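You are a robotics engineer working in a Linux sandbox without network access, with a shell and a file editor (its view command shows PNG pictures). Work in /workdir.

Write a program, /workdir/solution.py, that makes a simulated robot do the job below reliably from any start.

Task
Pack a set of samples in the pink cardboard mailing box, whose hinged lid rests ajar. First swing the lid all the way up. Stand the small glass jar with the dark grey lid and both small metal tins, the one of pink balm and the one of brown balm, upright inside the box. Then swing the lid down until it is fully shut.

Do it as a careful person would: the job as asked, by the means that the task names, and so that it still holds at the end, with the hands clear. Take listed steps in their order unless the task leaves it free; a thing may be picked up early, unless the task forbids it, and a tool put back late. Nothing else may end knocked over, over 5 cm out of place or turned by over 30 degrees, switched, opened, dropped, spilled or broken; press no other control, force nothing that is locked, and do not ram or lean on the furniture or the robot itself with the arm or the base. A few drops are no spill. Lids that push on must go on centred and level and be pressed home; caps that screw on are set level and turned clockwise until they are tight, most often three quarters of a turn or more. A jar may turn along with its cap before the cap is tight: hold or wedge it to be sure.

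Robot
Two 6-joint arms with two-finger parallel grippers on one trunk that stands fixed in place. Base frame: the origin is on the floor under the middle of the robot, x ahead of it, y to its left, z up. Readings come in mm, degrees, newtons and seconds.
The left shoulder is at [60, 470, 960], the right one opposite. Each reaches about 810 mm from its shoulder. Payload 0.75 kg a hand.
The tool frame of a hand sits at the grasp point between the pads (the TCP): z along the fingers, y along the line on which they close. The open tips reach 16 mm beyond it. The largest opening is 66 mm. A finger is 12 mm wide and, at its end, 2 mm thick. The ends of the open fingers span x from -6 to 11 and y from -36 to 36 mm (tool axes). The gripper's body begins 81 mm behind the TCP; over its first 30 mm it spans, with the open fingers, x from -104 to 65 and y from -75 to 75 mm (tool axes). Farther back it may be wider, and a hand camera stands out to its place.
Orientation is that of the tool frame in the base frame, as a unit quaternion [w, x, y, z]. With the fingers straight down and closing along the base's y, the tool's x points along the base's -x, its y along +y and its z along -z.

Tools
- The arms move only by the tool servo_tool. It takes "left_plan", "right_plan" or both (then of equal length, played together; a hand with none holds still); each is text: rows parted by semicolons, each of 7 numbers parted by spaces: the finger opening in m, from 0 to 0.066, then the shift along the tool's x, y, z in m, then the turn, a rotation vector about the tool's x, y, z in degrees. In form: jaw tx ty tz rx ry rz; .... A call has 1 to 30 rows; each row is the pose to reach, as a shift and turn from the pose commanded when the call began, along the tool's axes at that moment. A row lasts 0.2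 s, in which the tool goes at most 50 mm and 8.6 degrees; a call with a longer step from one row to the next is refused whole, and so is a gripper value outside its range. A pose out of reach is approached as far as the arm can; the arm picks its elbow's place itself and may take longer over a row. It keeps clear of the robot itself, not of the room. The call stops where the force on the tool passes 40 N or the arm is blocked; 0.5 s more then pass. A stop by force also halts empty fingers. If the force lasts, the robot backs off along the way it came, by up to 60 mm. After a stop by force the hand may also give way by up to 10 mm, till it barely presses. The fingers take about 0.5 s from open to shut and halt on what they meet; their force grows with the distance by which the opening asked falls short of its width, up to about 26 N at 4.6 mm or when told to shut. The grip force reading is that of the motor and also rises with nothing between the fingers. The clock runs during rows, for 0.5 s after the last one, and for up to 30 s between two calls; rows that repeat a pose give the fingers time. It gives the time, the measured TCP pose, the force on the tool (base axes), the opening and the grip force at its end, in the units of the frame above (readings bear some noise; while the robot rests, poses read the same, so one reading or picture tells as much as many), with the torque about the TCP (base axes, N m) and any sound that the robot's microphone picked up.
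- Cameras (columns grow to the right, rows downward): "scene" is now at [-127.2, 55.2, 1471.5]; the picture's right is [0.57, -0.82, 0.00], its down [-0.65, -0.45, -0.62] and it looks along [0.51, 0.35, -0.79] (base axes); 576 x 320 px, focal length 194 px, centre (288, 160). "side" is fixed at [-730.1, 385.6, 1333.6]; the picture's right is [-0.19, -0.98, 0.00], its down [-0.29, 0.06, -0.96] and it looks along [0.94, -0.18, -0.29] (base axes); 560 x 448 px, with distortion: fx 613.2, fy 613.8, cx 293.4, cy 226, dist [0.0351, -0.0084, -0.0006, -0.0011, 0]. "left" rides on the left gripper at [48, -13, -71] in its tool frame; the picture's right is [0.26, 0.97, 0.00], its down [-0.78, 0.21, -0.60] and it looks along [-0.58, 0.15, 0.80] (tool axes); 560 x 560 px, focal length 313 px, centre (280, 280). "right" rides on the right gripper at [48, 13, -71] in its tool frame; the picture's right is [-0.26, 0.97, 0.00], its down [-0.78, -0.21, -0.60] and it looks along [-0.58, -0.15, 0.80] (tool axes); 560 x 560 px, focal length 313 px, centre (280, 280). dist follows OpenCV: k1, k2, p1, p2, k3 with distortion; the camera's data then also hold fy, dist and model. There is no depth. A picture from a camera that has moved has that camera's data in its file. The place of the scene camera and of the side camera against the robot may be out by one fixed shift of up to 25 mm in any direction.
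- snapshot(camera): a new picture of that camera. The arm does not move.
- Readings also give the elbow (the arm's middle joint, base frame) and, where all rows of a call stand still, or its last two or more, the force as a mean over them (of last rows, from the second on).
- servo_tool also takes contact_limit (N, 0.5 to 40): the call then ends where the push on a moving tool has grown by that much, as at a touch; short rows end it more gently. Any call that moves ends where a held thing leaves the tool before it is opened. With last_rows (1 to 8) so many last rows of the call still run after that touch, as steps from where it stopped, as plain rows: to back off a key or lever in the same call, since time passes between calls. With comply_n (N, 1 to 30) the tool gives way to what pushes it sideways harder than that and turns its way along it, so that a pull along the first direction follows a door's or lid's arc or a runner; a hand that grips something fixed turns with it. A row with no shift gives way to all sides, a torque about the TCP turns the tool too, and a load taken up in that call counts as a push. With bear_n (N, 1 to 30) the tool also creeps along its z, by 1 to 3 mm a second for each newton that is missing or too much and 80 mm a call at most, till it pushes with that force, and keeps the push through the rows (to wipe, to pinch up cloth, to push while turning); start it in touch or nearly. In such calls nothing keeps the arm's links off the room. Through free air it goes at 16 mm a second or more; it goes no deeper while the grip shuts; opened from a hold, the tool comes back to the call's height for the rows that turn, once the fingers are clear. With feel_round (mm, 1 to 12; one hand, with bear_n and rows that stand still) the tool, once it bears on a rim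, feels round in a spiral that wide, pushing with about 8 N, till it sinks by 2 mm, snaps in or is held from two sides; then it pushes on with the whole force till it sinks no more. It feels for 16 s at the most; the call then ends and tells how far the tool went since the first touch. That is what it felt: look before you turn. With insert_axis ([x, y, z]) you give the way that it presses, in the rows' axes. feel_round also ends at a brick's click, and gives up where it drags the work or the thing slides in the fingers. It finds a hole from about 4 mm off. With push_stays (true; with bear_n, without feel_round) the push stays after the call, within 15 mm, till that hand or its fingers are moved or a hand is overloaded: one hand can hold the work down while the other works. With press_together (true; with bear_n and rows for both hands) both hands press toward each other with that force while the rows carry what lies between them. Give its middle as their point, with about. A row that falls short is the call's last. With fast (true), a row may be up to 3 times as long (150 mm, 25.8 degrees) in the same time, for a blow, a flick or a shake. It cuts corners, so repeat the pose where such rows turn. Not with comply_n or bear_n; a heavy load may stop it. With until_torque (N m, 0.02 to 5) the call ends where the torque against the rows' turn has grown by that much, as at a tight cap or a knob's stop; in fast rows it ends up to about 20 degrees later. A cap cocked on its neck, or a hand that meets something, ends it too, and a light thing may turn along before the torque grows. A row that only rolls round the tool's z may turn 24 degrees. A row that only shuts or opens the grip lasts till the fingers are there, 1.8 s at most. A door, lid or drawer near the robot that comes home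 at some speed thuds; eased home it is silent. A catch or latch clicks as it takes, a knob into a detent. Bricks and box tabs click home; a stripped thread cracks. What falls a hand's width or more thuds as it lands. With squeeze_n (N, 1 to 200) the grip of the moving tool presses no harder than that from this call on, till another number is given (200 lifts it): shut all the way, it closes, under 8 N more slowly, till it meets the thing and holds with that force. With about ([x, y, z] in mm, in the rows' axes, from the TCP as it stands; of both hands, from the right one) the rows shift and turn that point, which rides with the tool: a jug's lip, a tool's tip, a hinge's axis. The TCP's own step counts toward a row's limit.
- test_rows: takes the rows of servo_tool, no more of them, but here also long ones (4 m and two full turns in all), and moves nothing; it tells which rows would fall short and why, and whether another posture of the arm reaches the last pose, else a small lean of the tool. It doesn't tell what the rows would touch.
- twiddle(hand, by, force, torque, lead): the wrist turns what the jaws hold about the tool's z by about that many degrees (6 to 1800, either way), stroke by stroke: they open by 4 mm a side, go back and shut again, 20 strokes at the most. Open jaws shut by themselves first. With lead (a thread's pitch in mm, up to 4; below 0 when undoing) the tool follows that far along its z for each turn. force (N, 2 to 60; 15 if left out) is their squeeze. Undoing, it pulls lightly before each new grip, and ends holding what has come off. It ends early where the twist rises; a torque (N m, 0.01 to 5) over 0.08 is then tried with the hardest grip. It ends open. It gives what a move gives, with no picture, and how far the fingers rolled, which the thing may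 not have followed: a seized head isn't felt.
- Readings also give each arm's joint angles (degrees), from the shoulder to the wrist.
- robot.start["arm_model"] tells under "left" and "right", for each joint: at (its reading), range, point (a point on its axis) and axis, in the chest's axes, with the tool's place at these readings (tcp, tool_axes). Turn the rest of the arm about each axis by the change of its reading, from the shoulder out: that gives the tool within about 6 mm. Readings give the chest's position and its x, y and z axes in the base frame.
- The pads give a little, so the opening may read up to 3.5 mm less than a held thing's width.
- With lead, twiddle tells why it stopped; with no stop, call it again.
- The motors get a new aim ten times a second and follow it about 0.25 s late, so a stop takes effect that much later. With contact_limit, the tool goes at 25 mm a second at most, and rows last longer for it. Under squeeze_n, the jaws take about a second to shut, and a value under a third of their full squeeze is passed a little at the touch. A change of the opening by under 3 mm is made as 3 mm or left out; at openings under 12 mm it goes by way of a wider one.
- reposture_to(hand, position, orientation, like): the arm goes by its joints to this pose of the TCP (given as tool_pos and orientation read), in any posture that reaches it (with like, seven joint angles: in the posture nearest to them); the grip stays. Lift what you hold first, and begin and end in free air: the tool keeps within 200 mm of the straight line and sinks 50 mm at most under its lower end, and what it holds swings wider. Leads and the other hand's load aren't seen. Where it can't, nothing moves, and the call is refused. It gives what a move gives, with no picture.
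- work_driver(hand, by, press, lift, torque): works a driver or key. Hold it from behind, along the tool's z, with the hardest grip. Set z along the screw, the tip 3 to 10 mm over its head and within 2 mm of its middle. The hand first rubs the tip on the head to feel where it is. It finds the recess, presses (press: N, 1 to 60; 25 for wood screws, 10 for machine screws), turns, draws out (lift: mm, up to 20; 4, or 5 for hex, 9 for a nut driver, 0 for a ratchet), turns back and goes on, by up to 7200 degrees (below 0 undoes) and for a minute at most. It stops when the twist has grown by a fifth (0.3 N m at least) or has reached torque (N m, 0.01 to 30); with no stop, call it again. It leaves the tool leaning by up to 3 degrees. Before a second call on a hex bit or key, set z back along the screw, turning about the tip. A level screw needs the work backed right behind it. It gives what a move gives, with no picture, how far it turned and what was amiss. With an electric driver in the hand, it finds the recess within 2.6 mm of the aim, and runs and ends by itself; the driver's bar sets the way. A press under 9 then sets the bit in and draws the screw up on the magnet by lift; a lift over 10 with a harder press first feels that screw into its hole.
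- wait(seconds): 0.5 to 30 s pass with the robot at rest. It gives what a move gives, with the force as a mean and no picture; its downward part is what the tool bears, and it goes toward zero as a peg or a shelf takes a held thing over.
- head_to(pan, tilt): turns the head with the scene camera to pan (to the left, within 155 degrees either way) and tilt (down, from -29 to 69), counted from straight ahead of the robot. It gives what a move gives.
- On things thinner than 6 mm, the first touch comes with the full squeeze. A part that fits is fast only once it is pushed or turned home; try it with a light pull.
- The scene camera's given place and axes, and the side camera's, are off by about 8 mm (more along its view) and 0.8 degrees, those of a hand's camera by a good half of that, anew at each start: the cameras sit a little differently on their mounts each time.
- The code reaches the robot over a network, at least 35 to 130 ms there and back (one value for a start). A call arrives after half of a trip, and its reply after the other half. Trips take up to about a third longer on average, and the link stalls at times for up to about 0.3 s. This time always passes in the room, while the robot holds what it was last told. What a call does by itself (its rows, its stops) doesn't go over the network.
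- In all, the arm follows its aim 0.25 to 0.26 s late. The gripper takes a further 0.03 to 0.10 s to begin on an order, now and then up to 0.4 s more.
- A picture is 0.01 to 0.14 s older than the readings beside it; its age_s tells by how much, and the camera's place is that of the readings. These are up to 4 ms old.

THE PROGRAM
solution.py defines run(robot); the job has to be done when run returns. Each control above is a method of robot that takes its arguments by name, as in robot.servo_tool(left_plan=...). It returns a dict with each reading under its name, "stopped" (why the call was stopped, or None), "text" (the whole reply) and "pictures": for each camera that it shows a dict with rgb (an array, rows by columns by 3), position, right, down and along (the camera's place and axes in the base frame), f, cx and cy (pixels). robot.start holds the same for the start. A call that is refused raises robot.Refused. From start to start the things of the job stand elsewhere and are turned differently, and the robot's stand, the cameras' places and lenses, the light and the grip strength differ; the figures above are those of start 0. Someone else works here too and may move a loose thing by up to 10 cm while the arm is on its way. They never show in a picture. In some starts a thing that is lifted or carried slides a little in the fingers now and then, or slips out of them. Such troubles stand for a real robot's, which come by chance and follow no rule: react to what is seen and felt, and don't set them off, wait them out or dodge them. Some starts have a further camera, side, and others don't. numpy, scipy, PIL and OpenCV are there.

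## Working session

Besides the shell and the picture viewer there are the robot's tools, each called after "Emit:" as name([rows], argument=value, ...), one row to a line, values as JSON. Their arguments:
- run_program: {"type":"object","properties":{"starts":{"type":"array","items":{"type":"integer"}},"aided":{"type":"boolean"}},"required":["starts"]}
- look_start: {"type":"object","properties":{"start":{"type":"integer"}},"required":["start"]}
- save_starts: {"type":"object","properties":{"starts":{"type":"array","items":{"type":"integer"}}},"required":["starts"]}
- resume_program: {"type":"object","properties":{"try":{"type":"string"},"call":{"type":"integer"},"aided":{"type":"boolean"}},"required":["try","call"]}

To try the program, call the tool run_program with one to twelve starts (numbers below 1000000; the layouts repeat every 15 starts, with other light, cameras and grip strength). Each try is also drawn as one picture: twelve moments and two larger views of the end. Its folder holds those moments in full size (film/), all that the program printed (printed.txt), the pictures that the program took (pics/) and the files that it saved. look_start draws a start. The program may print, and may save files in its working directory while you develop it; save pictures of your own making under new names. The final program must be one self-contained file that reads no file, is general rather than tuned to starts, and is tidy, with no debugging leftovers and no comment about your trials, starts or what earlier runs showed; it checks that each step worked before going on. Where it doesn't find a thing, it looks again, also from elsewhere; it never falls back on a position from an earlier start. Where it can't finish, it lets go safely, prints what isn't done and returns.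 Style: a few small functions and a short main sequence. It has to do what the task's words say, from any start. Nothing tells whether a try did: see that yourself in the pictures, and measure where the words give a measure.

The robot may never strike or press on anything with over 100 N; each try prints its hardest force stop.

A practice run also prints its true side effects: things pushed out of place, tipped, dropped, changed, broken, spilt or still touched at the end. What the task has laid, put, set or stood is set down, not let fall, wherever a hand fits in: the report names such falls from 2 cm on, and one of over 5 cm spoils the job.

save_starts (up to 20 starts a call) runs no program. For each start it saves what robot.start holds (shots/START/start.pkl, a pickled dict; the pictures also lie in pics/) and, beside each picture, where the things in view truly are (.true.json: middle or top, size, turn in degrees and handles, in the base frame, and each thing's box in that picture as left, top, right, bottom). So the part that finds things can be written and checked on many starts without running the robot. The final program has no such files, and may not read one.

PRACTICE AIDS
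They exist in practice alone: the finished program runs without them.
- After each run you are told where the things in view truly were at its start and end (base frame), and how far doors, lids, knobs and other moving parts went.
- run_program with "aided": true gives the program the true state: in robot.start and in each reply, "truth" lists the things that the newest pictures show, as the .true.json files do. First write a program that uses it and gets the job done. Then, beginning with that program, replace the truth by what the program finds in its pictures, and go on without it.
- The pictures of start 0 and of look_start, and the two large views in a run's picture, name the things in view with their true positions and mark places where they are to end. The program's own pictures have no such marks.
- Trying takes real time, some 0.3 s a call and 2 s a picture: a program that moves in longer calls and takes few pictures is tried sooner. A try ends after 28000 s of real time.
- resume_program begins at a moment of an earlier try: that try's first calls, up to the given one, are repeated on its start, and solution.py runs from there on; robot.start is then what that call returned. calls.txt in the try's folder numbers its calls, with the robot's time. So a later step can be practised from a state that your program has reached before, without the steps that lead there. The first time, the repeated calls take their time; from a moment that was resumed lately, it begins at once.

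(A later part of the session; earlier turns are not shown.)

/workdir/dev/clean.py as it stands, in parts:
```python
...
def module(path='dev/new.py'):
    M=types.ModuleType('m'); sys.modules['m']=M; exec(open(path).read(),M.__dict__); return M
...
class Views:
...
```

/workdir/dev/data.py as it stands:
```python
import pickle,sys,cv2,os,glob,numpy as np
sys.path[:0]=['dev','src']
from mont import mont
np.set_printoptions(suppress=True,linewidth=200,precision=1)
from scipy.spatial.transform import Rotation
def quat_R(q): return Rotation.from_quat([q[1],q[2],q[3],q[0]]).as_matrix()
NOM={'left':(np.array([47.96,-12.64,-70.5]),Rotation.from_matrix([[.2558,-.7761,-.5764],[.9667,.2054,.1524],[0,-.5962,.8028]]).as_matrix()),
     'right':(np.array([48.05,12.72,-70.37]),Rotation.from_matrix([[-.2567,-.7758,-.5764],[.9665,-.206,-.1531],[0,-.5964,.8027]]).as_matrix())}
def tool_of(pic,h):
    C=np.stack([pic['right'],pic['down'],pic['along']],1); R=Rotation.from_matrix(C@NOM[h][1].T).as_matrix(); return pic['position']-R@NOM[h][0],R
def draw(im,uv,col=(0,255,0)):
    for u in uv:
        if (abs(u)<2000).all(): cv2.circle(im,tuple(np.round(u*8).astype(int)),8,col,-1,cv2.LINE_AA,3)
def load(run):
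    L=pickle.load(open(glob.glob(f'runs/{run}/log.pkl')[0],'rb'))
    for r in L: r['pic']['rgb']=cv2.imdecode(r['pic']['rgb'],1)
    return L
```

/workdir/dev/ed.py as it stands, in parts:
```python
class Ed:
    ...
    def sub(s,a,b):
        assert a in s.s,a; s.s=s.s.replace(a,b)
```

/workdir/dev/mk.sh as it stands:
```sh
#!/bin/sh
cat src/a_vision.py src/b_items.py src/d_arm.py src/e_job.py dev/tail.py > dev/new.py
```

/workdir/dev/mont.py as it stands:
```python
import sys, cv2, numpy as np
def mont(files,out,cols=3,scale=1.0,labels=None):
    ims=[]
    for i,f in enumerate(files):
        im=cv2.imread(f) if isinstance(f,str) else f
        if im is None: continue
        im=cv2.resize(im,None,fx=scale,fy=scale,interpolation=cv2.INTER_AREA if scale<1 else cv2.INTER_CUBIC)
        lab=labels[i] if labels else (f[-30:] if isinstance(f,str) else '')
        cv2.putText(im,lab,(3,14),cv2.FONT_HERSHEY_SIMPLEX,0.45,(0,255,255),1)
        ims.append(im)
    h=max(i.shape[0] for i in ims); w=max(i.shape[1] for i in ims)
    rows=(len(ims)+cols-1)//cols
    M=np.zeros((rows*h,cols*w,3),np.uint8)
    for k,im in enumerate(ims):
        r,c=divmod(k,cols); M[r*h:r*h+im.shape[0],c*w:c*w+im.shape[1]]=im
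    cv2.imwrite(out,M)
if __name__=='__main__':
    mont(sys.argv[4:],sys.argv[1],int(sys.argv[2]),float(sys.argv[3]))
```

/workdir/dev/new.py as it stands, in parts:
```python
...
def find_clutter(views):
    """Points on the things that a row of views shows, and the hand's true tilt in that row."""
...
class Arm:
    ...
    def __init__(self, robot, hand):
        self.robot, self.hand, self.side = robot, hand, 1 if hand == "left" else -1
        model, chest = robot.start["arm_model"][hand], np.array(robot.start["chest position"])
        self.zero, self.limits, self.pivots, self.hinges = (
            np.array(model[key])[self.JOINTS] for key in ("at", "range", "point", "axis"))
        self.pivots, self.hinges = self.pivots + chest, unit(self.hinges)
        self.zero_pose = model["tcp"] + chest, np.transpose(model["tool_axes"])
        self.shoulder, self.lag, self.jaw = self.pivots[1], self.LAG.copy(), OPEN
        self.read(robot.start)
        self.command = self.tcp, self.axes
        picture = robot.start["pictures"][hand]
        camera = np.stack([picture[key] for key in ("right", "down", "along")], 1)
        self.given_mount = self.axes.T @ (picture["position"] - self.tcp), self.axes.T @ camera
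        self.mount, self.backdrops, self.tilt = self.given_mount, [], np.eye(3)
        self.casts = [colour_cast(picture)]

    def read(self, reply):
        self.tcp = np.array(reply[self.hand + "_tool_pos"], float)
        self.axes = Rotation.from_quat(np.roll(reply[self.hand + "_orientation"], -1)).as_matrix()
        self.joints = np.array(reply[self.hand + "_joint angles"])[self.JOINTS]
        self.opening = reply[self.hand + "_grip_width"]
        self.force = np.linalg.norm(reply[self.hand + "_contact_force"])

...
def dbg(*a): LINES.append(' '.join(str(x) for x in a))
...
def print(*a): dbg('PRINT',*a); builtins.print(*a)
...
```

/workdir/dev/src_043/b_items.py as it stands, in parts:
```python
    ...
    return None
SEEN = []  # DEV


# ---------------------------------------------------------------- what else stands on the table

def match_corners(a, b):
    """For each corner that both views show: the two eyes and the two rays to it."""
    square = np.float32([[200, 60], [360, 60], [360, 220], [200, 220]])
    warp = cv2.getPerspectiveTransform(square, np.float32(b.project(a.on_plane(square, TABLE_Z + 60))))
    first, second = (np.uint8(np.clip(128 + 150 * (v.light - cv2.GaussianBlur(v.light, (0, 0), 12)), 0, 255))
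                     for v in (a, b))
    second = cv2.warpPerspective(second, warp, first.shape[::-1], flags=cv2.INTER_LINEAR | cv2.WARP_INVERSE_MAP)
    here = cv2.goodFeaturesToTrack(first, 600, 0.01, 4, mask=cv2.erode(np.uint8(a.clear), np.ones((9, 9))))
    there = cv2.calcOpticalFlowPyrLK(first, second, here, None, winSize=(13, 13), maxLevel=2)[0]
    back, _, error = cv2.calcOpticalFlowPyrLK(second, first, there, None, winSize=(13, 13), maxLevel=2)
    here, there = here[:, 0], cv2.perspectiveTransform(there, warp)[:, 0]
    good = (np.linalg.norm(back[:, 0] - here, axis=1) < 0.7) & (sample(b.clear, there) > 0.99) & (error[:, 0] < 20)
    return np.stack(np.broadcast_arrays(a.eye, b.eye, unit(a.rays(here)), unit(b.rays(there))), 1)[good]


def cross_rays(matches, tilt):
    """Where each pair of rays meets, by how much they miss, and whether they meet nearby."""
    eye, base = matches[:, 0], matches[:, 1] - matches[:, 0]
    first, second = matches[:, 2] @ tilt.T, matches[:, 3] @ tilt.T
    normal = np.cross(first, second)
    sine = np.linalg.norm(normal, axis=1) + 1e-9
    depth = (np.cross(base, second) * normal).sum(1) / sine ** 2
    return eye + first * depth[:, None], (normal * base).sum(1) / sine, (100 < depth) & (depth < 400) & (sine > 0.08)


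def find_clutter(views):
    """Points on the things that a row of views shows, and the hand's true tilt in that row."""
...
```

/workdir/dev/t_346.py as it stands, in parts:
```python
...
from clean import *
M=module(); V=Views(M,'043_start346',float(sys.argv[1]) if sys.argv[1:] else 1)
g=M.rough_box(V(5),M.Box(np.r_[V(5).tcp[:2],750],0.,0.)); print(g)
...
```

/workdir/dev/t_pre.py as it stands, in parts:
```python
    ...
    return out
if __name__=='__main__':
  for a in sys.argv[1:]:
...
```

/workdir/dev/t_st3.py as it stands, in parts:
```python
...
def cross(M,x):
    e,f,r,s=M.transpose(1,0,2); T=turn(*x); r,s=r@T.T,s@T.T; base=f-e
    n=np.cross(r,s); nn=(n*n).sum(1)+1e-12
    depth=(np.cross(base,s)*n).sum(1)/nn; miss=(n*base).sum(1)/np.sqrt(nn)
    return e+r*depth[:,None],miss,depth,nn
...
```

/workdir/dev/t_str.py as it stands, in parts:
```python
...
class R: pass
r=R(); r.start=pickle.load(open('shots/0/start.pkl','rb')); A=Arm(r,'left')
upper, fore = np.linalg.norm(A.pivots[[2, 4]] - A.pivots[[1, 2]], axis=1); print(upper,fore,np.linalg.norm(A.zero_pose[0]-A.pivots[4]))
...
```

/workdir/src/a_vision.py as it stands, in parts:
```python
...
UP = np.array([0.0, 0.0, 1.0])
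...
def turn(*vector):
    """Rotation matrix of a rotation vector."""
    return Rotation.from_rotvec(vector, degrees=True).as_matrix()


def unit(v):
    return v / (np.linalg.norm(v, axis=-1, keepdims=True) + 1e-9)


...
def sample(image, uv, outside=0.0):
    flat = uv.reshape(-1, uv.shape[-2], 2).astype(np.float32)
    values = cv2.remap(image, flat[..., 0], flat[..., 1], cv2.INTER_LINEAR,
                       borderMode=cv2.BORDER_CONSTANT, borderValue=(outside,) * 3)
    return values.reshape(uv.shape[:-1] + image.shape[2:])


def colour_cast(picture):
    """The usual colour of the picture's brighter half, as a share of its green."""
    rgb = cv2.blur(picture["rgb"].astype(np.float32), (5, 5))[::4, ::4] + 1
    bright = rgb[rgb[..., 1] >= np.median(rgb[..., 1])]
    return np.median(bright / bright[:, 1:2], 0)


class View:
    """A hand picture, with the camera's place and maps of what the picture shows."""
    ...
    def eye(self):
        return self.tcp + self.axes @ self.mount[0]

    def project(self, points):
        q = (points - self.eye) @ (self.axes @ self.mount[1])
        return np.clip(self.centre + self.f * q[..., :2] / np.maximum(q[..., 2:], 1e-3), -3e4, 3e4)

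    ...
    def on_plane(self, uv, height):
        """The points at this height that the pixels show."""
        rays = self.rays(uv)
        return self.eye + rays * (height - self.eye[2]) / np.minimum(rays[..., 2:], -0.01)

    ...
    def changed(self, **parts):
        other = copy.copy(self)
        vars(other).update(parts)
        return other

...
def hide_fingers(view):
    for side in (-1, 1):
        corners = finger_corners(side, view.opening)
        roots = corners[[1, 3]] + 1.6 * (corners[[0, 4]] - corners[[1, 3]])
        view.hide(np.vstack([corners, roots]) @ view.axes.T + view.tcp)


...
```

Emit:
run_program(starts=[345,349], aided=true)

```text
start 345: the program ran to its end; ended at 226 s after 160 calls; force stops 0; side effects: balm tin tipped; sample jar tipped; picture: runs/045_start345/film.png
truly, at the start (base frame, mm): pink mailer lid middle [403.0, 330.0, 847.0], turned to 29.3 degrees (shut 0.0, open 130.0); sample jar middle [360.0, 110.0, 774.0], turned -90.0 degrees; pink mailer inside top [400.0, 330.0, 753.0], turned -90.0 degrees; balm tin middle [368.0, -82.0, 771.0], turned 149.0 degrees; balm tin middle [365.0, 191.0, 771.0], turned 0.0 degrees; glass cleaner spray trigger middle [430.0, -253.0, 975.0], turned to -0.0 degrees (shut 0.0, open 20.0); glass cleaner spray middle [430.0, -290.0, 885.0], turned -90.0 degrees; card reader middle [480.0, -460.0, 761.0], turned -78.0 degrees; pink mailer middle [400.0, 330.0, 780.0], turned -90.0 degrees; lid middle [360.0, 110.0, 795.0], turned -90.0 degrees; airbrush compressor vent valve middle [643.0, -150.0, 939.0], turned to 0.0 degrees (shut 0.0, open 90.0); card reader charger middle [730.0, -450.0, 768.0], turned -90.0 degrees
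truly, at the end (base frame, mm): pink mailer lid middle [512.0, 330.0, 866.0], turned to 130.0 degrees (shut 0.0, open 130.0); sample jar middle [386.0, 222.0, 25.0], turned -161.0 degrees; pink mailer inside top [401.0, 331.0, 753.0], turned -90.0 degrees; balm tin middle [368.0, -82.0, 771.0], turned 149.0 degrees; balm tin middle [364.0, 150.0, 771.0], turned 101.0 degrees; glass cleaner spray trigger middle [430.0, -253.0, 975.0], turned to -0.0 degrees (shut 0.0, open 20.0); glass cleaner spray middle [430.0, -290.0, 885.0], turned -90.0 degrees; pink mailer middle [401.0, 331.0, 780.0], turned -90.0 degrees; card reader middle [480.0, -460.0, 761.0], turned -78.0 degrees; eye shadow palette lid middle [556.0, 546.0, 805.0], turned to 105.0 degrees (shut 0.0, open 125.0); eye shadow palette middle [500.0, 540.0, 756.0], turned -84.0 degrees; lip gloss middle [480.0, 690.0, 802.0], turned -90.0 degrees; lip gloss middle [450.0, 730.0, 802.0], turned -90.0 degrees
truly, parts that move: pink mailer lid turns from 0 (shut) to 130 (open) degrees: 29.3 at the start, 29.3 to 130 on the way, 130 at the end; glass cleaner spray trigger turns from 0 (shut) to 20 (open) degrees: -0 at the start, -0 to -0 on the way, -0 at the end; airbrush compressor vent valve turns from 0 (shut) to 90 (open) degrees: 0 at the start, 0 to 0 on the way, 0 at the end; eye shadow palette lid turns from 0 (shut) to 125 (open) degrees: 105 at the start, 105 to 105 on the way, 105 at the end; airbrush air slider slides from 0 (shut) to 18 (open) mm: 0 at the start, 0 to 0 on the way, 0 at the end; bulb mirror power switch slides from 0 (shut) to 18 (open) mm: 0 at the start, 0 to 0 on the way, 0 at the end; airbrush compressor power switch slides from 0 (shut) to 18 (open) mm: 0 at the start,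 0 to 0 on the way, 0 at the end
Not done: pack the samples, shut the lid (test over).

start 349: the program ran to its end; ended at 324 s after 251 calls; force stops 0; side effects: balm tin tipped; balm tin tipped; sample jar was dropped, not set down; picture: runs/045_start349/film.png
truly, at the start (base frame, mm): pink mailer lid middle [353.0, 380.0, 847.0], turned to 29.3 degrees (shut 0.0, open 130.0); sample jar middle [310.0, 160.0, 774.0], turned -90.0 degrees; pink mailer inside top [350.0, 380.0, 753.0], turned -90.0 degrees; balm tin middle [310.0, 20.0, 771.0], turned -90.0 degrees; balm tin middle [292.0, 231.0, 771.0], turned 128.0 degrees; glass cleaner spray trigger middle [380.0, -203.0, 975.0], turned to -0.0 degrees (shut 0.0, open 20.0); card reader middle [430.0, -410.0, 761.0], turned -78.0 degrees; glass cleaner spray middle [380.0, -240.0, 885.0], turned -90.0 degrees; card reader charger middle [680.0, -400.0, 768.0], turned -90.0 degrees; lid middle [310.0, 160.0, 795.0], turned -90.0 degrees; pink mailer middle [350.0, 380.0, 780.0], turned -90.0 degrees; airbrush air slider middle [454.0, 67.0, 864.0], slid to 0.0 (shut 0.0, open 18.0); airbrush compressor vent valve middle [593.0, -100.0, 939.0], turned to 0.0 degrees (shut 0.0, open 90.0); airbrush middle [421.0, 75.0, 814.0], turned -120.0 degrees
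truly, at the end (base frame, mm): pink mailer lid middle [461.0, 380.0, 866.0], turned to 130.0 degrees (shut 0.0, open 130.0); sample jar middle [588.0, -81.0, 24.0], turned 142.0 degrees; pink mailer inside top [350.0, 380.0, 753.0], turned -90.0 degrees; balm tin middle [349.0, 47.0, 771.0], turned 103.0 degrees; balm tin middle [297.0, 2.0, 770.0], turned -80.0 degrees; glass cleaner spray trigger middle [380.0, -203.0, 975.0], turned to -0.0 degrees (shut 0.0, open 20.0); pink mailer middle [350.0, 380.0, 780.0], turned -90.0 degrees; glass cleaner spray middle [380.0, -240.0, 885.0], turned -90.0 degrees; card reader middle [430.0, -410.0, 761.0], turned -78.0 degrees; eye shadow palette lid middle [506.0, 596.0, 805.0], turned to 105.0 degrees (shut 0.0, open 125.0); eye shadow palette middle [450.0, 590.0, 756.0], turned -84.0 degrees; lip gloss middle [430.0, 740.0, 802.0], turned -90.0 degrees; lip gloss middle [400.0, 780.0, 802.0], turned -90.0 degrees
truly, parts that move: pink mailer lid turns from 0 (shut) to 130 (open) degrees: 29.3 at the start, 29.3 to 130 on the way, 130 at the end; glass cleaner spray trigger turns from 0 (shut) to 20 (open) degrees: -0 at the start, -0 to -0 on the way, -0 at the end; airbrush air slider slides from 0 (shut) to 18 (open) mm: 0 at the start, 0 to 0 on the way, 0 at the end; airbrush compressor vent valve turns from 0 (shut) to 90 (open) degrees: 0 at the start, 0 to 0 on the way, 0 at the end; eye shadow palette lid turns from 0 (shut) to 125 (open) degrees: 105 at the start, 105 to 105 on the way, 105 at the end; airbrush compressor power switch slides from 0 (shut) to 18 (open) mm: 0 at the start, 0 to 0 on the way, 0 at the end; mirror table blushers drawer slides from 0 (shut) to 330 (open) mm: 0 at the start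, 0 to 0 on the way, 0 at the end; bulb mirror power switch slides from 0 (shut) to 18 (open) mm: 0 at the start, 0 to 0 on the way, 0 at the end
Not done: pack the samples, shut the lid (test over).
```

```bash
cd /workdir; for s in 345 349; do grep -E 'TOPPLE|RESUME|^survey|TRUE (sample|tin|one)|!!' runs/045_start$s/dbg.txt | cut -c1-150; awk '/RESUME/{f=1} f&&/look/{print $3}' runs/045_start$s/dbg.txt | sed -n '1p;$p'; done; cat > /tmp/t.py <<'EOF'
import sys; sys.path.insert(0,'dev')
from data import *
ims=[]
for run in ('045_start345','045_start349'):
    n=int([l for l in open(f'runs/{run}/dbg.txt') if 'RESUME' in l][0].split()[-1])
    L=[q for q in load(run) if q['n']>n]
    ims.append(np.hstack([L[i]['pic']['rgb'][:330,100:430,::-1] for i in ((3,4,5,6) if '345' in run else (5,7,8,9))]))
    print([t for t in L[6]['truth'] if 'balm' in t['name']])
cv2.imwrite('/tmp/m.png',np.vstack(ims))
EOF
python /tmp/t.py
```

```text
      TRUE sample jar [360. 110. 774.] -90.0 0
      TRUE tin0 [368. -82. 771.] 149.0 0
      TRUE tin1 [365. 191. 771.] 0.0 0
survey {'glass jar': array([343.,  96., 802.]), ' pink balm': array([345., -98., 793.]), 'brown balm': array([351., 180., 793.])} 638 [-2.   0.  -6.6]
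      TRUE sample jar [362. 110. 774.] -91.0 0
      TRUE sample jar [365. 109. 929.] -89.0 1
      TRUE sample jar [365. 109. 934.] -89.0 1
      TRUE sample jar [368.  42. 938.] -5.0 4
      TRUE sample jar [368.  35. 923.] -24.0 66
      TRUE sample jar [370.  28. 796.] -24.0 67
      TRUE sample jar [301.  20. 762.] -158.0 150
TOPPLED glass jar [369.7  40.6 790. ] mouth toward -170
      TRUE sample jar [528. 238.  25.] 141.0 97
   !! call 52 servo_tool None ['heard: thud, thud']
      TRUE sample jar [386. 222.  25.] -161.0 97
      TRUE tin1 [368. 193. 933.] 1.0 1
      TRUE tin1 [376. 171. 936.] 114.0 5
      TRUE tin1 [379. 160. 928.] 108.0 67
      TRUE tin1 [380. 153. 799.] 106.0 67
      TRUE tin1 [364. 150. 771.] 101.0 90
TOPPLED tin of brown balm [372.8 169.6 790. ] mouth toward -166
RESUME AT 70
survey {'glass jar': array([544., -71., 803.]), ' pink balm': array([350., -90., 794.])} 498 [-1.1  0.   0.3] [398.6 331.2 752.3]
survey {' pink balm': array([350., -90., 794.]), 'glass jar': array([544., -71., 803.])} 1384 [-1.3  0.  -0.4] [398.6 331.2 752.3]
survey {' pink balm': array([350., -90., 794.]), 'glass jar': array([544., -71., 803.])} 2100 [-1.2  0.   1. ] [398.6 331.2 752.3]
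20
61
      TRUE sample jar [310. 160. 774.] -90.0 0
      TRUE tin0 [310.  20. 771.] -90.0 0
      TRUE tin1 [292. 231. 771.] 128.0 0
survey {'glass jar': array([310., 165., 795.]), ' pink balm': array([313.,  22., 786.]), 'brown balm': array([290., 233., 786.])} 645 [-0.2  0.   3. ]
      TRUE sample jar [309. 157. 939.] -93.0 1
      TRUE sample jar [318. 120. 943.] 168.0 3
      TRUE sample jar [320. 125. 918.] 164.0 61
      TRUE sample jar [320. 124. 880.] 164.0 61
   !! call 56 ["rm can: row 5 (row 5: the arm would meet the robot's body; short by 11.0 mm and 0.0 degrees)"]
TOPPLE FAILED the left arm fell short of [324. 121. 790.]
   !! call 57 ["rm can: row 2 (row 2: the arm would meet the robot's body; short by 5.0 mm and 1.0 degrees)"]
   !! call 58 ["rm can: row 2 (row 2: the arm would meet the robot's body; short by 5.0 mm and 1.0 degrees)"]
   !! call 59 ["rm can: row 2 (row 2: the arm would meet the robot's body; short by 7.0 mm and 1.0 degrees)"]
   !! call 60 ["rm can: row 2 (row 2: the arm would meet the robot's body; short by 4.0 mm and 1.0 degrees)"]
   !! call 61 ["rm can: row 2 (row 2: the arm would meet the robot's body; short by 5.0 mm and 1.0 degrees)"]
   !! call 62 ["rm can: row 2 (row 2: the arm would meet the robot's body; short by 5.0 mm and 1.0 degrees)"]
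   !! call 63 ["rm can: row 2 (row 2: the arm would meet the robot's body; short by 7.0 mm and 1.0 degrees)"]
      TRUE sample jar [319. 125. 878.] 164.0 61
   !! call 64 ["rm can: row 2 (row 2: the arm would meet the robot's body; short by 3.0 mm and 1.0 degrees)"]
   !! call 65 ["rm can: row 2 (row 2: the arm would meet the robot's body; short by 5.0 mm and 1.0 degrees)"]
   !! call 66 ["rm can: row 2 (row 2: the arm would meet the robot's body; short by 4.0 mm and 1.0 degrees)"]
   !! call 67 ["rm can: row 2 (row 2: the arm would meet the robot's body; short by 4.0 mm and 1.0 degrees)"]
   !! call 68 ["rm can: row 2 (row 2: the arm would meet the robot's body; short by 3.0 mm and 1.0 degrees)"]
   !! call 69 ["rm can: row 2 (row 2: the arm would meet the robot's body; short by 4.0 mm and 1.0 degrees)"]
   !! call 70 ["rm can: row 3 (row 3: the arm would meet the robot's body; short by 6.0 mm and 1.0 degrees)"]
   !! call 71 ["rm can: row 2 (row 2: the arm would meet the robot's body; short by 4.0 mm and 1.0 degrees)"]
   !! call 72 ["rm can: row 3 (row 3: the arm would meet the robot's body; short by 6.0 mm and 1.0 degrees)"]
   !! call 73 ["rm can: row 2 (row 2: the arm would meet the robot's body; short by 3.0 mm and 1.0 degrees)"]
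   !! call 74 ["rm can: row 3 (row 3: the arm would meet the robot's body; short by 6.0 mm and 1.0 degrees)"]
      TRUE sample jar [319. 123. 878.] 163.0 61
   !! call 75 ["rm can: row 2 (row 2: the arm would meet the robot's body; short by 4.0 mm and 0.0 degrees)"]
      TRUE sample jar [320. 120. 880.] 163.0 62
   !! call 76 ["rm can: row 2 (row 2: the arm would meet the robot's body; short by 3.0 mm and 0.0 degrees)"]
   !! call 77 ["rm can: row 3 (row 3: the arm would meet the robot's body; short by 6.0 mm and 0.0 degrees)"]
      TRUE sample jar [321. 118. 882.] 163.0 63
   !! call 78 ["rm can: row 3 (row 3: the arm would meet the robot's body; short by 6.0 mm and 0.0 degrees)"]
      TRUE sample jar [322. 116. 883.] 163.0 63
   !! call 79 ["rm can: row 3 (row 3: the arm would meet the robot's body; short by 5.0 mm and 0.0 degrees)"]
      TRUE sample jar [284.  85. 775.] 66.0 100
   !! call 81 servo_tool None ['heard: thud']
      TRUE sample jar [586. -63.  30.] 119.0 27
   !! call 82 servo_tool None ['heard: thud']
      TRUE sample jar [591. -80.  25.] 149.0 3
      TRUE sample jar [588. -81.  24.] 142.0 0
      TRUE tin0 [311.  21. 940.] -91.0 1
      TRUE tin0 [366.  50. 942.] -170.0 2
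      TRUE tin0 [367.  54. 920.] -169.0 62
      TRUE tin0 [366.  53. 793.] -170.0 63
      TRUE tin0 [349.  47. 771.] 103.0 90
TOPPLED tin of pink balm [365.6  50.7 790. ] mouth toward -167
      TRUE tin1 [288. 232. 936.] 128.0 1
      TRUE tin1 [316.  -1. 945.] -123.0 3
      TRUE tin1 [317.   3. 910.] -103.0 59
      TRUE tin1 [319.  -5. 793.] -102.0 60
      TRUE tin1 [297.   2. 770.] -80.0 90
TOPPLED tin of brown balm [319.4  -3.5 790. ] mouth toward -164
RESUME AT 119
survey {} 530 [0.2 0.  0.2] [346.2 379.8 746.4]
survey {} 1344 [ 0.6  0.  -0.4] [346.2 379.8 746.4]
survey {} 2384 [ 0.1  0.  -0.8] [346.2 379.8 746.4]
26
75
[{'name': 'balm tin', 'centre': [368.0, -82.0, 771.0], 'size': [42.0, 42.0, 42.0], 'yaw': 149.0, 'tilt': 0, 'foot_top_z': [750.0, 792.0]}, {'name': 'balm tin', 'centre': [364.0, 150.0, 771.0], 'size': [42.0, 42.0, 42.0], 'yaw': 101.0, 'tilt': 90, 'foot_top_z': [746.0, 796.0]}]
[{'name': 'balm tin', 'centre': [349.0, 47.0, 771.0], 'size': [42.0, 42.0, 42.0], 'yaw': 103.0, 'tilt': 90, 'foot_top_z': [748.0, 795.0]}, {'name': 'balm tin', 'centre': [297.0, 2.0, 770.0], 'size': [42.0, 42.0, 42.0], 'yaw': -80.0, 'tilt': 90, 'foot_top_z': [745.0, 796.0]}]
```

View /tmp/m.png

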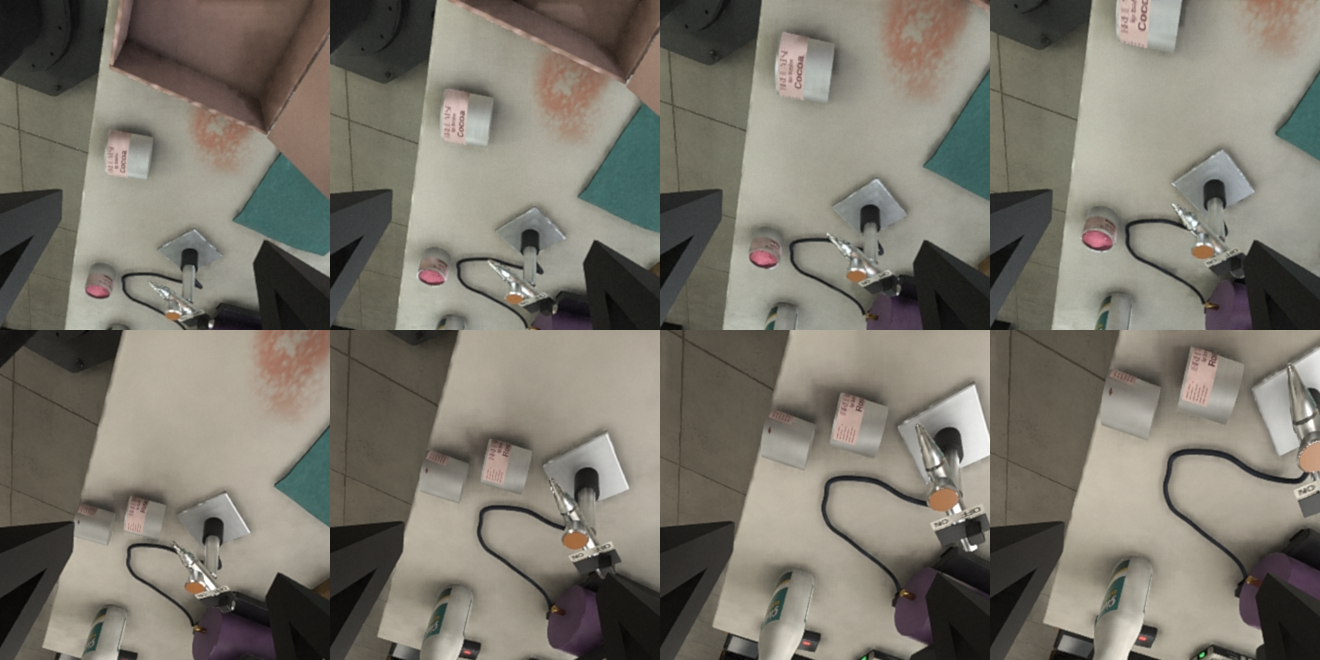

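```bash
cd /workdir; cat > dev/t_lying.py <<'EOF'
import sys,time; sys.path.insert(0,'dev')
from clean import *
M=module(); UP=M.UP; unit=M.unit; sample=M.sample
def views(run):
    L=load(run); casts=[M.colour_cast(q['pic']) for q in L]
    def view(i):
        q=L[i]; v=M.View(q['pic'],np.median(casts[:i+1],0),q['tcp'],q['tilt']@q['axes'],q['mount'],q['opening']); M.hide_fingers(v); return v
    return L,view
S=np.linspace(-1,1,9)[1:-1]; ONE=np.ones(7)
BORDER=np.array([[S,ONE],[S,-ONE],[ONE,S],[-ONE,S]]).transpose(1,0,2).reshape(2,-1)
STEP=np.array([[ONE,0*ONE],[ONE,0*ONE],[0*ONE,ONE],[0*ONE,ONE]]).transpose(1,0,2).reshape(2,-1)
def field(view,sig=1.5,eps=0.012):
    gy,gx=np.gradient(cv2.GaussianBlur(view.light,(0,0),0.8)); g=gx+1j*gy; q=g**2/(abs(g)**2+eps**2)*view.clear
    return cv2.GaussianBlur(np.dstack([q.real,q.imag]).astype(np.float32),(0,0),sig)
def score(view,F,thing,c,phi):
    u=M.turn(0,0,phi)[:,0]; s=unit(np.cross(u,view.eye-c)); w=np.cross(s,u)
    def at(a,b): 
        uv=view.project(c+u*a[:,None]*thing.height/2+thing.radius*(w*np.cos(b*np.pi/2)[:,None]+s*np.sin(b*np.pi/2)[:,None])); return uv
    uv=at(*BORDER); t=(at(*(BORDER+.01*STEP))-uv)@[1,1j]; q=sample(F,uv)@[1,1j]
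    return -(q*np.conj(t)/(t+1e-9)).real.reshape(len(c),4,7).mean(2)
def best(view,thing,near,span,step=4,phis=range(0,180,15),F=None,n=3):
    F=field(view) if F is None else F
    ticks=np.arange(-span,span+1,step); c=near+np.stack(np.meshgrid(ticks,ticks,[0]),-1).reshape(-1,1,3)
    c=c[sample(view.clear,view.project(c))[:,0]>.99]
    sc=np.array([score(view,F,thing,c,p) for p in phis]); tot=sc.mean(2)+.5*sc.min(2); out=[]
    for _ in range(n):
        i,j=np.unravel_index(tot.argmax(),tot.shape); out.append((c[j,0],list(phis)[i],tot[i,j],sc[i,j])); tot[:,np.linalg.norm(c[:,0]-c[j,0],axis=1)<30]=-9
    return out
if __name__=='__main__':
  for run,a,b,z in (('045_start345',21,30,752),('045_start349',28,38,746)):
    L,view=views(run); V=[view(i) for i in range(a,b)]; _,tilt=M.find_clutter(V)
    for i,v in enumerate(V):
        v=v.changed(axes=tilt@v.axes); t=time.time(); near=v.on_plane(np.array([280.,130.]),z+21); r=best(v,M.PINK_TIN,near,160); o=[]
        for c,p,s,_ in r:
            c,p,s2,sides=best(v,M.PINK_TIN,c,4,1,range(p-8,p+9,4),field(v,.8),1)[0]; o.append('(%3.0f,%4.0f) %3d %.2f/%.2f'%(*c[:2],p,s,s2))
        print(run[-3:],'y%4.0f'%v.eye[1],' | '.join(o),'%.1fs'%(time.time()-t))
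EOF
python dev/t_lying.py
```

```text
345 y 426 (346, 234)  60 0.51/0.59 | (444, 237) 128 0.47/0.58 | (355, 139)   8 0.46/0.82 0.3s
345 y 385 (353, 139)  11 0.71/0.87 | (344, 240)  56 0.47/0.55 | (458, 240) 131 0.43/0.47 0.3s
345 y 344 (353, 142)   7 0.62/0.89 | (271, 152)  11 0.47/0.58 | (284, 208)  53 0.40/0.49 0.4s
345 y 305 (352, 143)  11 0.68/0.96 | (271, 125)  11 0.49/0.62 | (431,   5) 101 0.47/0.56 0.3s
345 y 265 (352, 145)  11 0.68/1.07 | (269,  98)  11 0.41/0.56 | (503, 128)  86 0.39/0.44 0.3s
345 y 225 (346, -98)  90 0.47/0.65 | (419, -95)  34 0.41/0.44 | (268,  69)   8 0.40/0.55 0.3s
345 y 185 (346, -92)   7 0.43/0.57 | (265,  42)   4 0.42/0.58 | (472, -35) 142 0.38/0.63 0.3s
345 y 144 (347, -91)   8 0.48/0.54 | (472,  26)  60 0.47/0.60 | (265,  13)   4 0.42/0.59 0.3s
345 y 105 (351, -86)  11 0.55/0.66 | (467,  28) 139 0.44/0.51 | (363,-125) 116 0.41/0.46 0.3s
349 y 427 (397, 305) 139 0.42/0.59 | (420, 249) 169 0.39/0.47 | (291, 104)  75 0.38/0.41 0.3s
349 y 391 (293,  93)  75 0.43/0.46 | (406, 307) 142 0.41/0.53 | (442, 146) 139 0.39/0.48 0.3s
349 y 350 (299,  57)  94 0.47/0.62 | (350,  57)  11 0.47/0.63 | (299,  88)  75 0.44/0.48 0.3s
349 y 311 (353,  55)  19 0.53/0.74 | (299,  53)  90 0.51/0.60 | (386, -20)  34 0.43/0.49 0.3s
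349 y 269 (351,  56)  15 0.64/0.88 | (467, -53) 150 0.59/0.68 | (298,  45)  90 0.47/0.58 0.3s
349 y 231 (352,  56)  15 0.72/1.00 | (301,  11)   8 0.48/0.68 | (451,  30) 150 0.46/0.53 0.3s
349 y 190 (351,  55)  15 0.75/1.03 | (302,   6)   8 0.53/0.84 | (298,  53)  86 0.50/0.59 0.3s
349 y 152 (351,  57)  19 0.63/0.89 | (301,  10)   8 0.61/0.96 | (414,  76)  60 0.58/0.71 0.3s
349 y 112 (440,  44) 120 0.48/0.59 | (509,-129) 169 0.39/0.54 | (406,  27) 165 0.36/0.48 0.3s
349 y  71 (445,  47) 135 0.43/0.49 | (368,-255) 116 0.41/0.43 | (305,-227)  90 0.39/0.52 0.3s
```

```bash
cd /workdir && rm -rf dev/src_046a && cp -r src dev/src_046a && python - <<'EOF'
import sys,pickle; sys.path.insert(0,'dev')
s=pickle.load(open('shots/0/start.pkl','rb')); print(s['arm_model']['left']['range'])
from ed import Ed
with Ed('src/b_items.py') as e:
    e.sub('''SEEN = []  # DEV
''','''SEEN = []  # DEV


def mantle(view, tin, poses, ahead=0.0):
    """Pixels round the near half of a lying tin, for poses of (middle of its upper side, heading of its axis)."""
    middle, heading = poses[:, None, :3] - tin.radius * UP, np.radians(poses[:, 3:])
    axis = np.stack([np.cos(heading), np.sin(heading), 0 * heading], -1)
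    side = unit(np.cross(axis, view.eye - middle))
    share, end = np.tile(np.linspace(-0.75, 0.75, 7), 2) + ahead, np.repeat([-1, 1], 7)
    length, arc = np.r_[share, end][:, None] * tin.height / 2, np.r_[end, share][:, None] * np.pi / 2
    return view.project(middle + length * axis + tin.radius * (np.cos(arc) * np.cross(side, axis) + np.sin(arc) * side))


def find_lying(view, tin, near, span):
    """How well a lying tin within span of near fits the view, the middle of its upper side and its axis' heading."""
    # Directions are complex numbers; squared, they are the same for an edge from dark to light and back.
    rise = np.dstack(np.gradient(cv2.GaussianBlur(view.light, (0, 0), 0.8))) @ [1j, 1]
    edges = rise ** 2 / (np.abs(rise) ** 2 + 0.012 ** 2) * view.clear
    edges, scale = np.float32(np.dstack([edges.real, edges.imag])), view.f / np.linalg.norm(view.eye - near)
    ticks, nearby = np.arange(-span, span + 1, 4), np.mgrid[-2:3, -2:3, -2:3, -4:5:2].reshape(4, -1).T
    steps = np.stack(np.meshgrid(ticks, ticks, [0], np.arange(0, 180, 15)), -1).reshape(-1, 4)
    pose = np.r_[near, 0]
    for offsets, blur in ((steps, 1.3), (2 * nearby, 1.0), (nearby, 0.6)):
        uv = mantle(view, tin, pose + offsets)
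        way = unit(mantle(view, tin, pose + offsets, 0.01) - uv) @ [1, -1j]
        on_edge = -(sample(cv2.GaussianBlur(edges, (0, 0), blur * scale), uv) @ [1, 1j] * way ** 2).real
        sides = on_edge.reshape(-1, 4, 7).mean(2)
        score = sides.mean(1) + 0.5 * sides.min(1)
        pose = pose + offsets[score.argmax()]
    return score.max(), pose[:3], pose[3]
''')
EOF
dev/mk.sh; cat > dev/t_lying.py <<'EOF'
import sys,time; sys.path.insert(0,'dev')
from clean import *
M=module()
def views(run):
    L=load(run); casts=[M.colour_cast(q['pic']) for q in L]
    def view(i):
        q=L[i]; v=M.View(q['pic'],np.median(casts[:i+1],0),q['tcp'],q['tilt']@q['axes'],q['mount'],q['opening']); M.hide_fingers(v); return v
    return L,view
def sweep(name,V,z):
    _,tilt=M.find_clutter(V); o=[]; t=time.time()
    for v in V:
        v=v.changed(axes=tilt@v.axes); o.append(M.find_lying(v,M.PINK_TIN,v.on_plane(np.array([280.,130.]),z+42),160))
    print(name,' | '.join('%.2f (%3.0f,%4.0f,%3.0f) %3d'%(s,*c,p) for s,c,p in sorted(o,key=lambda x:-x[0])[:4]),'%.1fs'%(time.time()-t),flush=True)
if __name__=='__main__':
    for run,a,b,z in (('045_start345',21,30,752),('045_start349',28,38,746)):
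        L,view=views(run); sweep(run,[view(i) for i in range(a,b)],z)
    V=Views(M,'040_start338'); sweep('338',[V(n) for n in V.N if 203<n<224],746)
    V=Views(M,'043_start346'); sweep('346 none',[V(n) for n in V.N if 38<n<58],745)
    for run in open('dev/R.txt').read().split():
        L,view=views(run); looks=[]
        for line in open(f'runs/{run}/dbg.txt'):
            w=line.split()
            if len(w)==3 and w[1]=='look': looks.append(int(w[2]))
            elif w[0]=='box': looks=[]
            elif w[0]=='survey': sweep(run+' none',[view(i) for i in looks],748); break
EOF
python dev/t_lying.py
```

```text
[[-175.0, 175.0], [-104.0, 70.0], [0.0, 0.0], [2.0, 178.0], [-175.0, 175.0], [-105.0, 126.0], [-175.0, 175.0]]Traceback (most recent call last):
  File "/workdir/dev/t_lying.py", line 16, in <module>
    L,view=views(run); sweep(run,[view(i) for i in range(a,b)],z)
                       ~~~~~^^^^^^^^^^^^^^^^^^^^^^^^^^^^^^^^^^^^^
  File "/workdir/dev/t_lying.py", line 12, in sweep
    v=v.changed(axes=tilt@v.axes); o.append(M.find_lying(v,M.PINK_TIN,v.on_plane(np.array([280.,130.]),z+42),160))
                                            ~~~~~~~~~~~~^^^^^^^^^^^^^^^^^^^^^^^^^^^^^^^^^^^^^^^^^^^^^^^^^^^^^^^^^
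  File "<string>", line 407, in find_lying
  File "<string>", line 52, in sample
cv2.error: OpenCV(4.12.0) /io/opencv/modules/imgproc/src/imgwarp.cpp:1713: error: (-215:Assertion failed) dst.cols < SHRT_MAX && dst.rows < SHRT_MAX && src.cols < SHRT_MAX && src.rows < SHRT_MAX in function 'remap'
```

```bash
cd /workdir && sed -i 's/z+42),160/z+42),100/' dev/t_lying.py && python dev/t_lying.py
```

```text
045_start345 1.12 (353, 144,792)  11 | 1.02 (353, 145,797)  13 | 0.99 (354, 144,799)  11 | 0.98 (353, 142,796)   6 1.7s
045_start349 1.08 (352,  55,787)  17 | 1.07 (352,  56,789)  15 | 1.04 (352,  54,788)  15 | 0.99 (351,  59,792)  15 1.9s
338 1.01 (489, 172,792)  32 | 0.91 (489, 173,788)  34 | 0.91 (488, 171,792)  38 | 0.81 (457, 247,792) 122 2.0s
346 none 0.98 (413,  96,791)  12 | 0.88 (415,  88,781)  12 | 0.82 (414,  33,786)  99 | 0.75 (412,  96,783)  -2 1.7s
016_start111 none 0.98 (360, 100,794)  19 | 0.89 (362, 102,796)  23 | 0.75 (454, 199,792) 131 | 0.73 (364, 102,788)  32 1.8s
016_start112 none 0.81 (347,  91,795)  12 | 0.79 (457, 105,786)  45 | 0.77 (455, 106,790)  47 | 0.75 (353,-135,786)  77 1.8s
017_start122 none 0.90 (421, 110,795)  34 | 0.83 (416, 109,794)  22 | 0.71 (417, 109,792)  26 | 0.70 (413, 106,792) 105 1.7s
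017_start124 none 0.96 (316, 152,791)  19 | 0.90 (314, 157,795)  19 | 0.80 (299, 217,791)  17 | 0.72 (441,  41,788)  11 2.2s
018_start218 none 0.91 (363,  91,790)  15 | 0.90 (362,  95,794)  17 | 0.78 (434, 189,792)   0 | 0.78 (439, 151,788) 118 1.9s
018_start223 none 0.83 (358,  96,788)  11 | 0.83 (359,  88,786)  13 | 0.77 (354,  35,788) 103 | 0.75 (340, 178,790)   4 1.9s
018_start232 none 0.95 (351,  91,793)  17 | 0.86 (353, 102,794)  32 | 0.79 (348,  93,793)   8 | 0.73 (466,  38,792) 160 1.8s
025_start6 none 0.86 (362,  89,784)  23 | 0.83 (360, 102,796)  19 | 0.81 (441, 192,796)  43 | 0.80 (360, 102,793)  11 2.0s
027_start302 none 0.92 (412, 110,792) 109 | 0.88 (415,  99,785)   3 | 0.80 (416, 104,786)   3 | 0.78 (429, 178,788)  90 1.8s
027_start304 none 0.86 (315, 150,788)  19 | 0.78 (314, 152,787)  13 | 0.75 (295, 226,793)  24 | 0.75 (316,  22,784)  17 2.4s
027_start305 none 0.94 (354,  91,792)   5 | 0.88 (357,  88,785)  17 | 0.84 (341, -26,784)  77 | 0.83 (355,  92,786)   4 1.9s
028_start228 none 0.90 (326, 116,786) 114 | 0.88 (334, 123,793)  41 | 0.79 (330, 118,791)  24 | 0.72 (413, 268,784) 135 1.9s
```

```bash
cd /workdir && grep -E ' l to' runs/045_start349/dbg.txt | awk '{n=substr($1,2)+0} (n>=53&&n<=57)||(n>=93&&n<=99)||(n>=112&&n<=117)' | cut -c1-120; python - <<'EOF'
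import sys,pickle,numpy as np; sys.path.insert(0,'dev')
s=pickle.load(open('shots/0/start.pkl','rb')); m=s['arm_model']['left']; print(np.round(m['point']), m['tcp']); print(s['text'][:1500])
EOF
```

```text
   #53 l to [310.1 163.  935. ] h-88 err [ 0.4 -2.2 -0.2] 0.2 w 50.5 F10 lid 130.0
   #54 l to [323.7 121.1 940. ] h173 err [-1.4 -0.1 -0.9] 0.4 w 50.5 F17 lid 130.0
   #55 l to [323.7 121.1 920. ] h173 err [ 0.5  0.6 -0.2] 0.7 w 50.5 F6 lid 130.0
   #56 l to [323.7 121.1 790. ] h173 err [ 0.7 -0.1 91.9] 0.5 w 50.5 F5 lid 130.0
   #57 l to [324.4 121.  876.9] h174 err [-0.1  0.1  4.7] 0.1 w 50.5 F4 lid 130.0
   #94 l to [313.7  19.4 935. ] h-88 err [-0.5  0.   4. ] 0.6 w 41.4 F11 lid 130.0
   #95 l to [365.6  50.7 940. ] h-167 err [-0.6 -0.7  1.8] 0.2 w 41.4 F25 lid 130.0
   #96 l to [365.6  50.7 920. ] h-167 err [ 1.2 -0.1  0.7] 1.1 w 41.4 F5 lid 130.0
   #97 l to [365.6  50.7 790. ] h-167 err [ 0.7 -1.   3. ] 0.7 w 41.4 F17 lid 130.0
   #99 l to [365.6  50.7 920. ] h-167 err [-0.8  1.4 -2.5] 0.5 w 66.1 F9 lid 130.0
   #113 l to [319.4  -3.5 920. ] h16 err [-1.1  4.9 -6.6] 1.7 w 41.0 F5 lid 130.0
   #114 l to [319.4  -3.5 790. ] h16 err [ 1.5 -4.   5.9] 1.2 w 41.0 F21 lid 130.0
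   #117 l to [319.4  -3.5 920. ] h16 err [-2.4  2.9 -0.4] 1.4 w 66.1 F13 lid 130.0
[[ 60. 470. -48.]
 [ 60. 470.   0.]
 [ 60. 470.   0.]
 [ 15. 480. 302.]
 [200. 438. 367.]
 [292. 417. 399.]
 [291. 417. 294.]] [290.7, 417.4, 199.0]
clock: 0.0
left_tool_pos: [290.8, 417.1, 1158.8]
left_orientation: [-0.004, 0.0, 1.0, 0.002]
left_contact_force: [-0.8, 0.7, -0.3]
left_ft_torque: [-0.04, 0.04, -0.01]
left_grip_width: 66.0
left_grip_force: 0.1
left_joint angles: [12.9, -19.9, 0.0, 91.1, -0.1, 109.2, 12.8]
left_elbow: [15.0, 480.1, 1261.9]
right_tool_pos: [289.9, 4.0, 1048.6]
right_orientation: [-0.004, -0.001, 1.0, -0.006]
right_contact_force: [0.3, 2.5, 1.1]
right_ft_torque: [-0.01, 0.02, 0.02]
right_grip_width: 66.0
right_grip_force: 0.1
right_joint angles: [64.1, 44.8, 0.0, 22.1, 0.1, 113.9, 64.0]
right_elbow: [171.0, -242.0, 1131.0]
chest position: [0.1, 0.0, 959.9]
chest axes: [[1.0, -0.0002, 0.0], [0.0002, 1.0, 0.0], [0.0, 0.0, 1.0]]
head pan, tilt: [34.7, 52.0]
```

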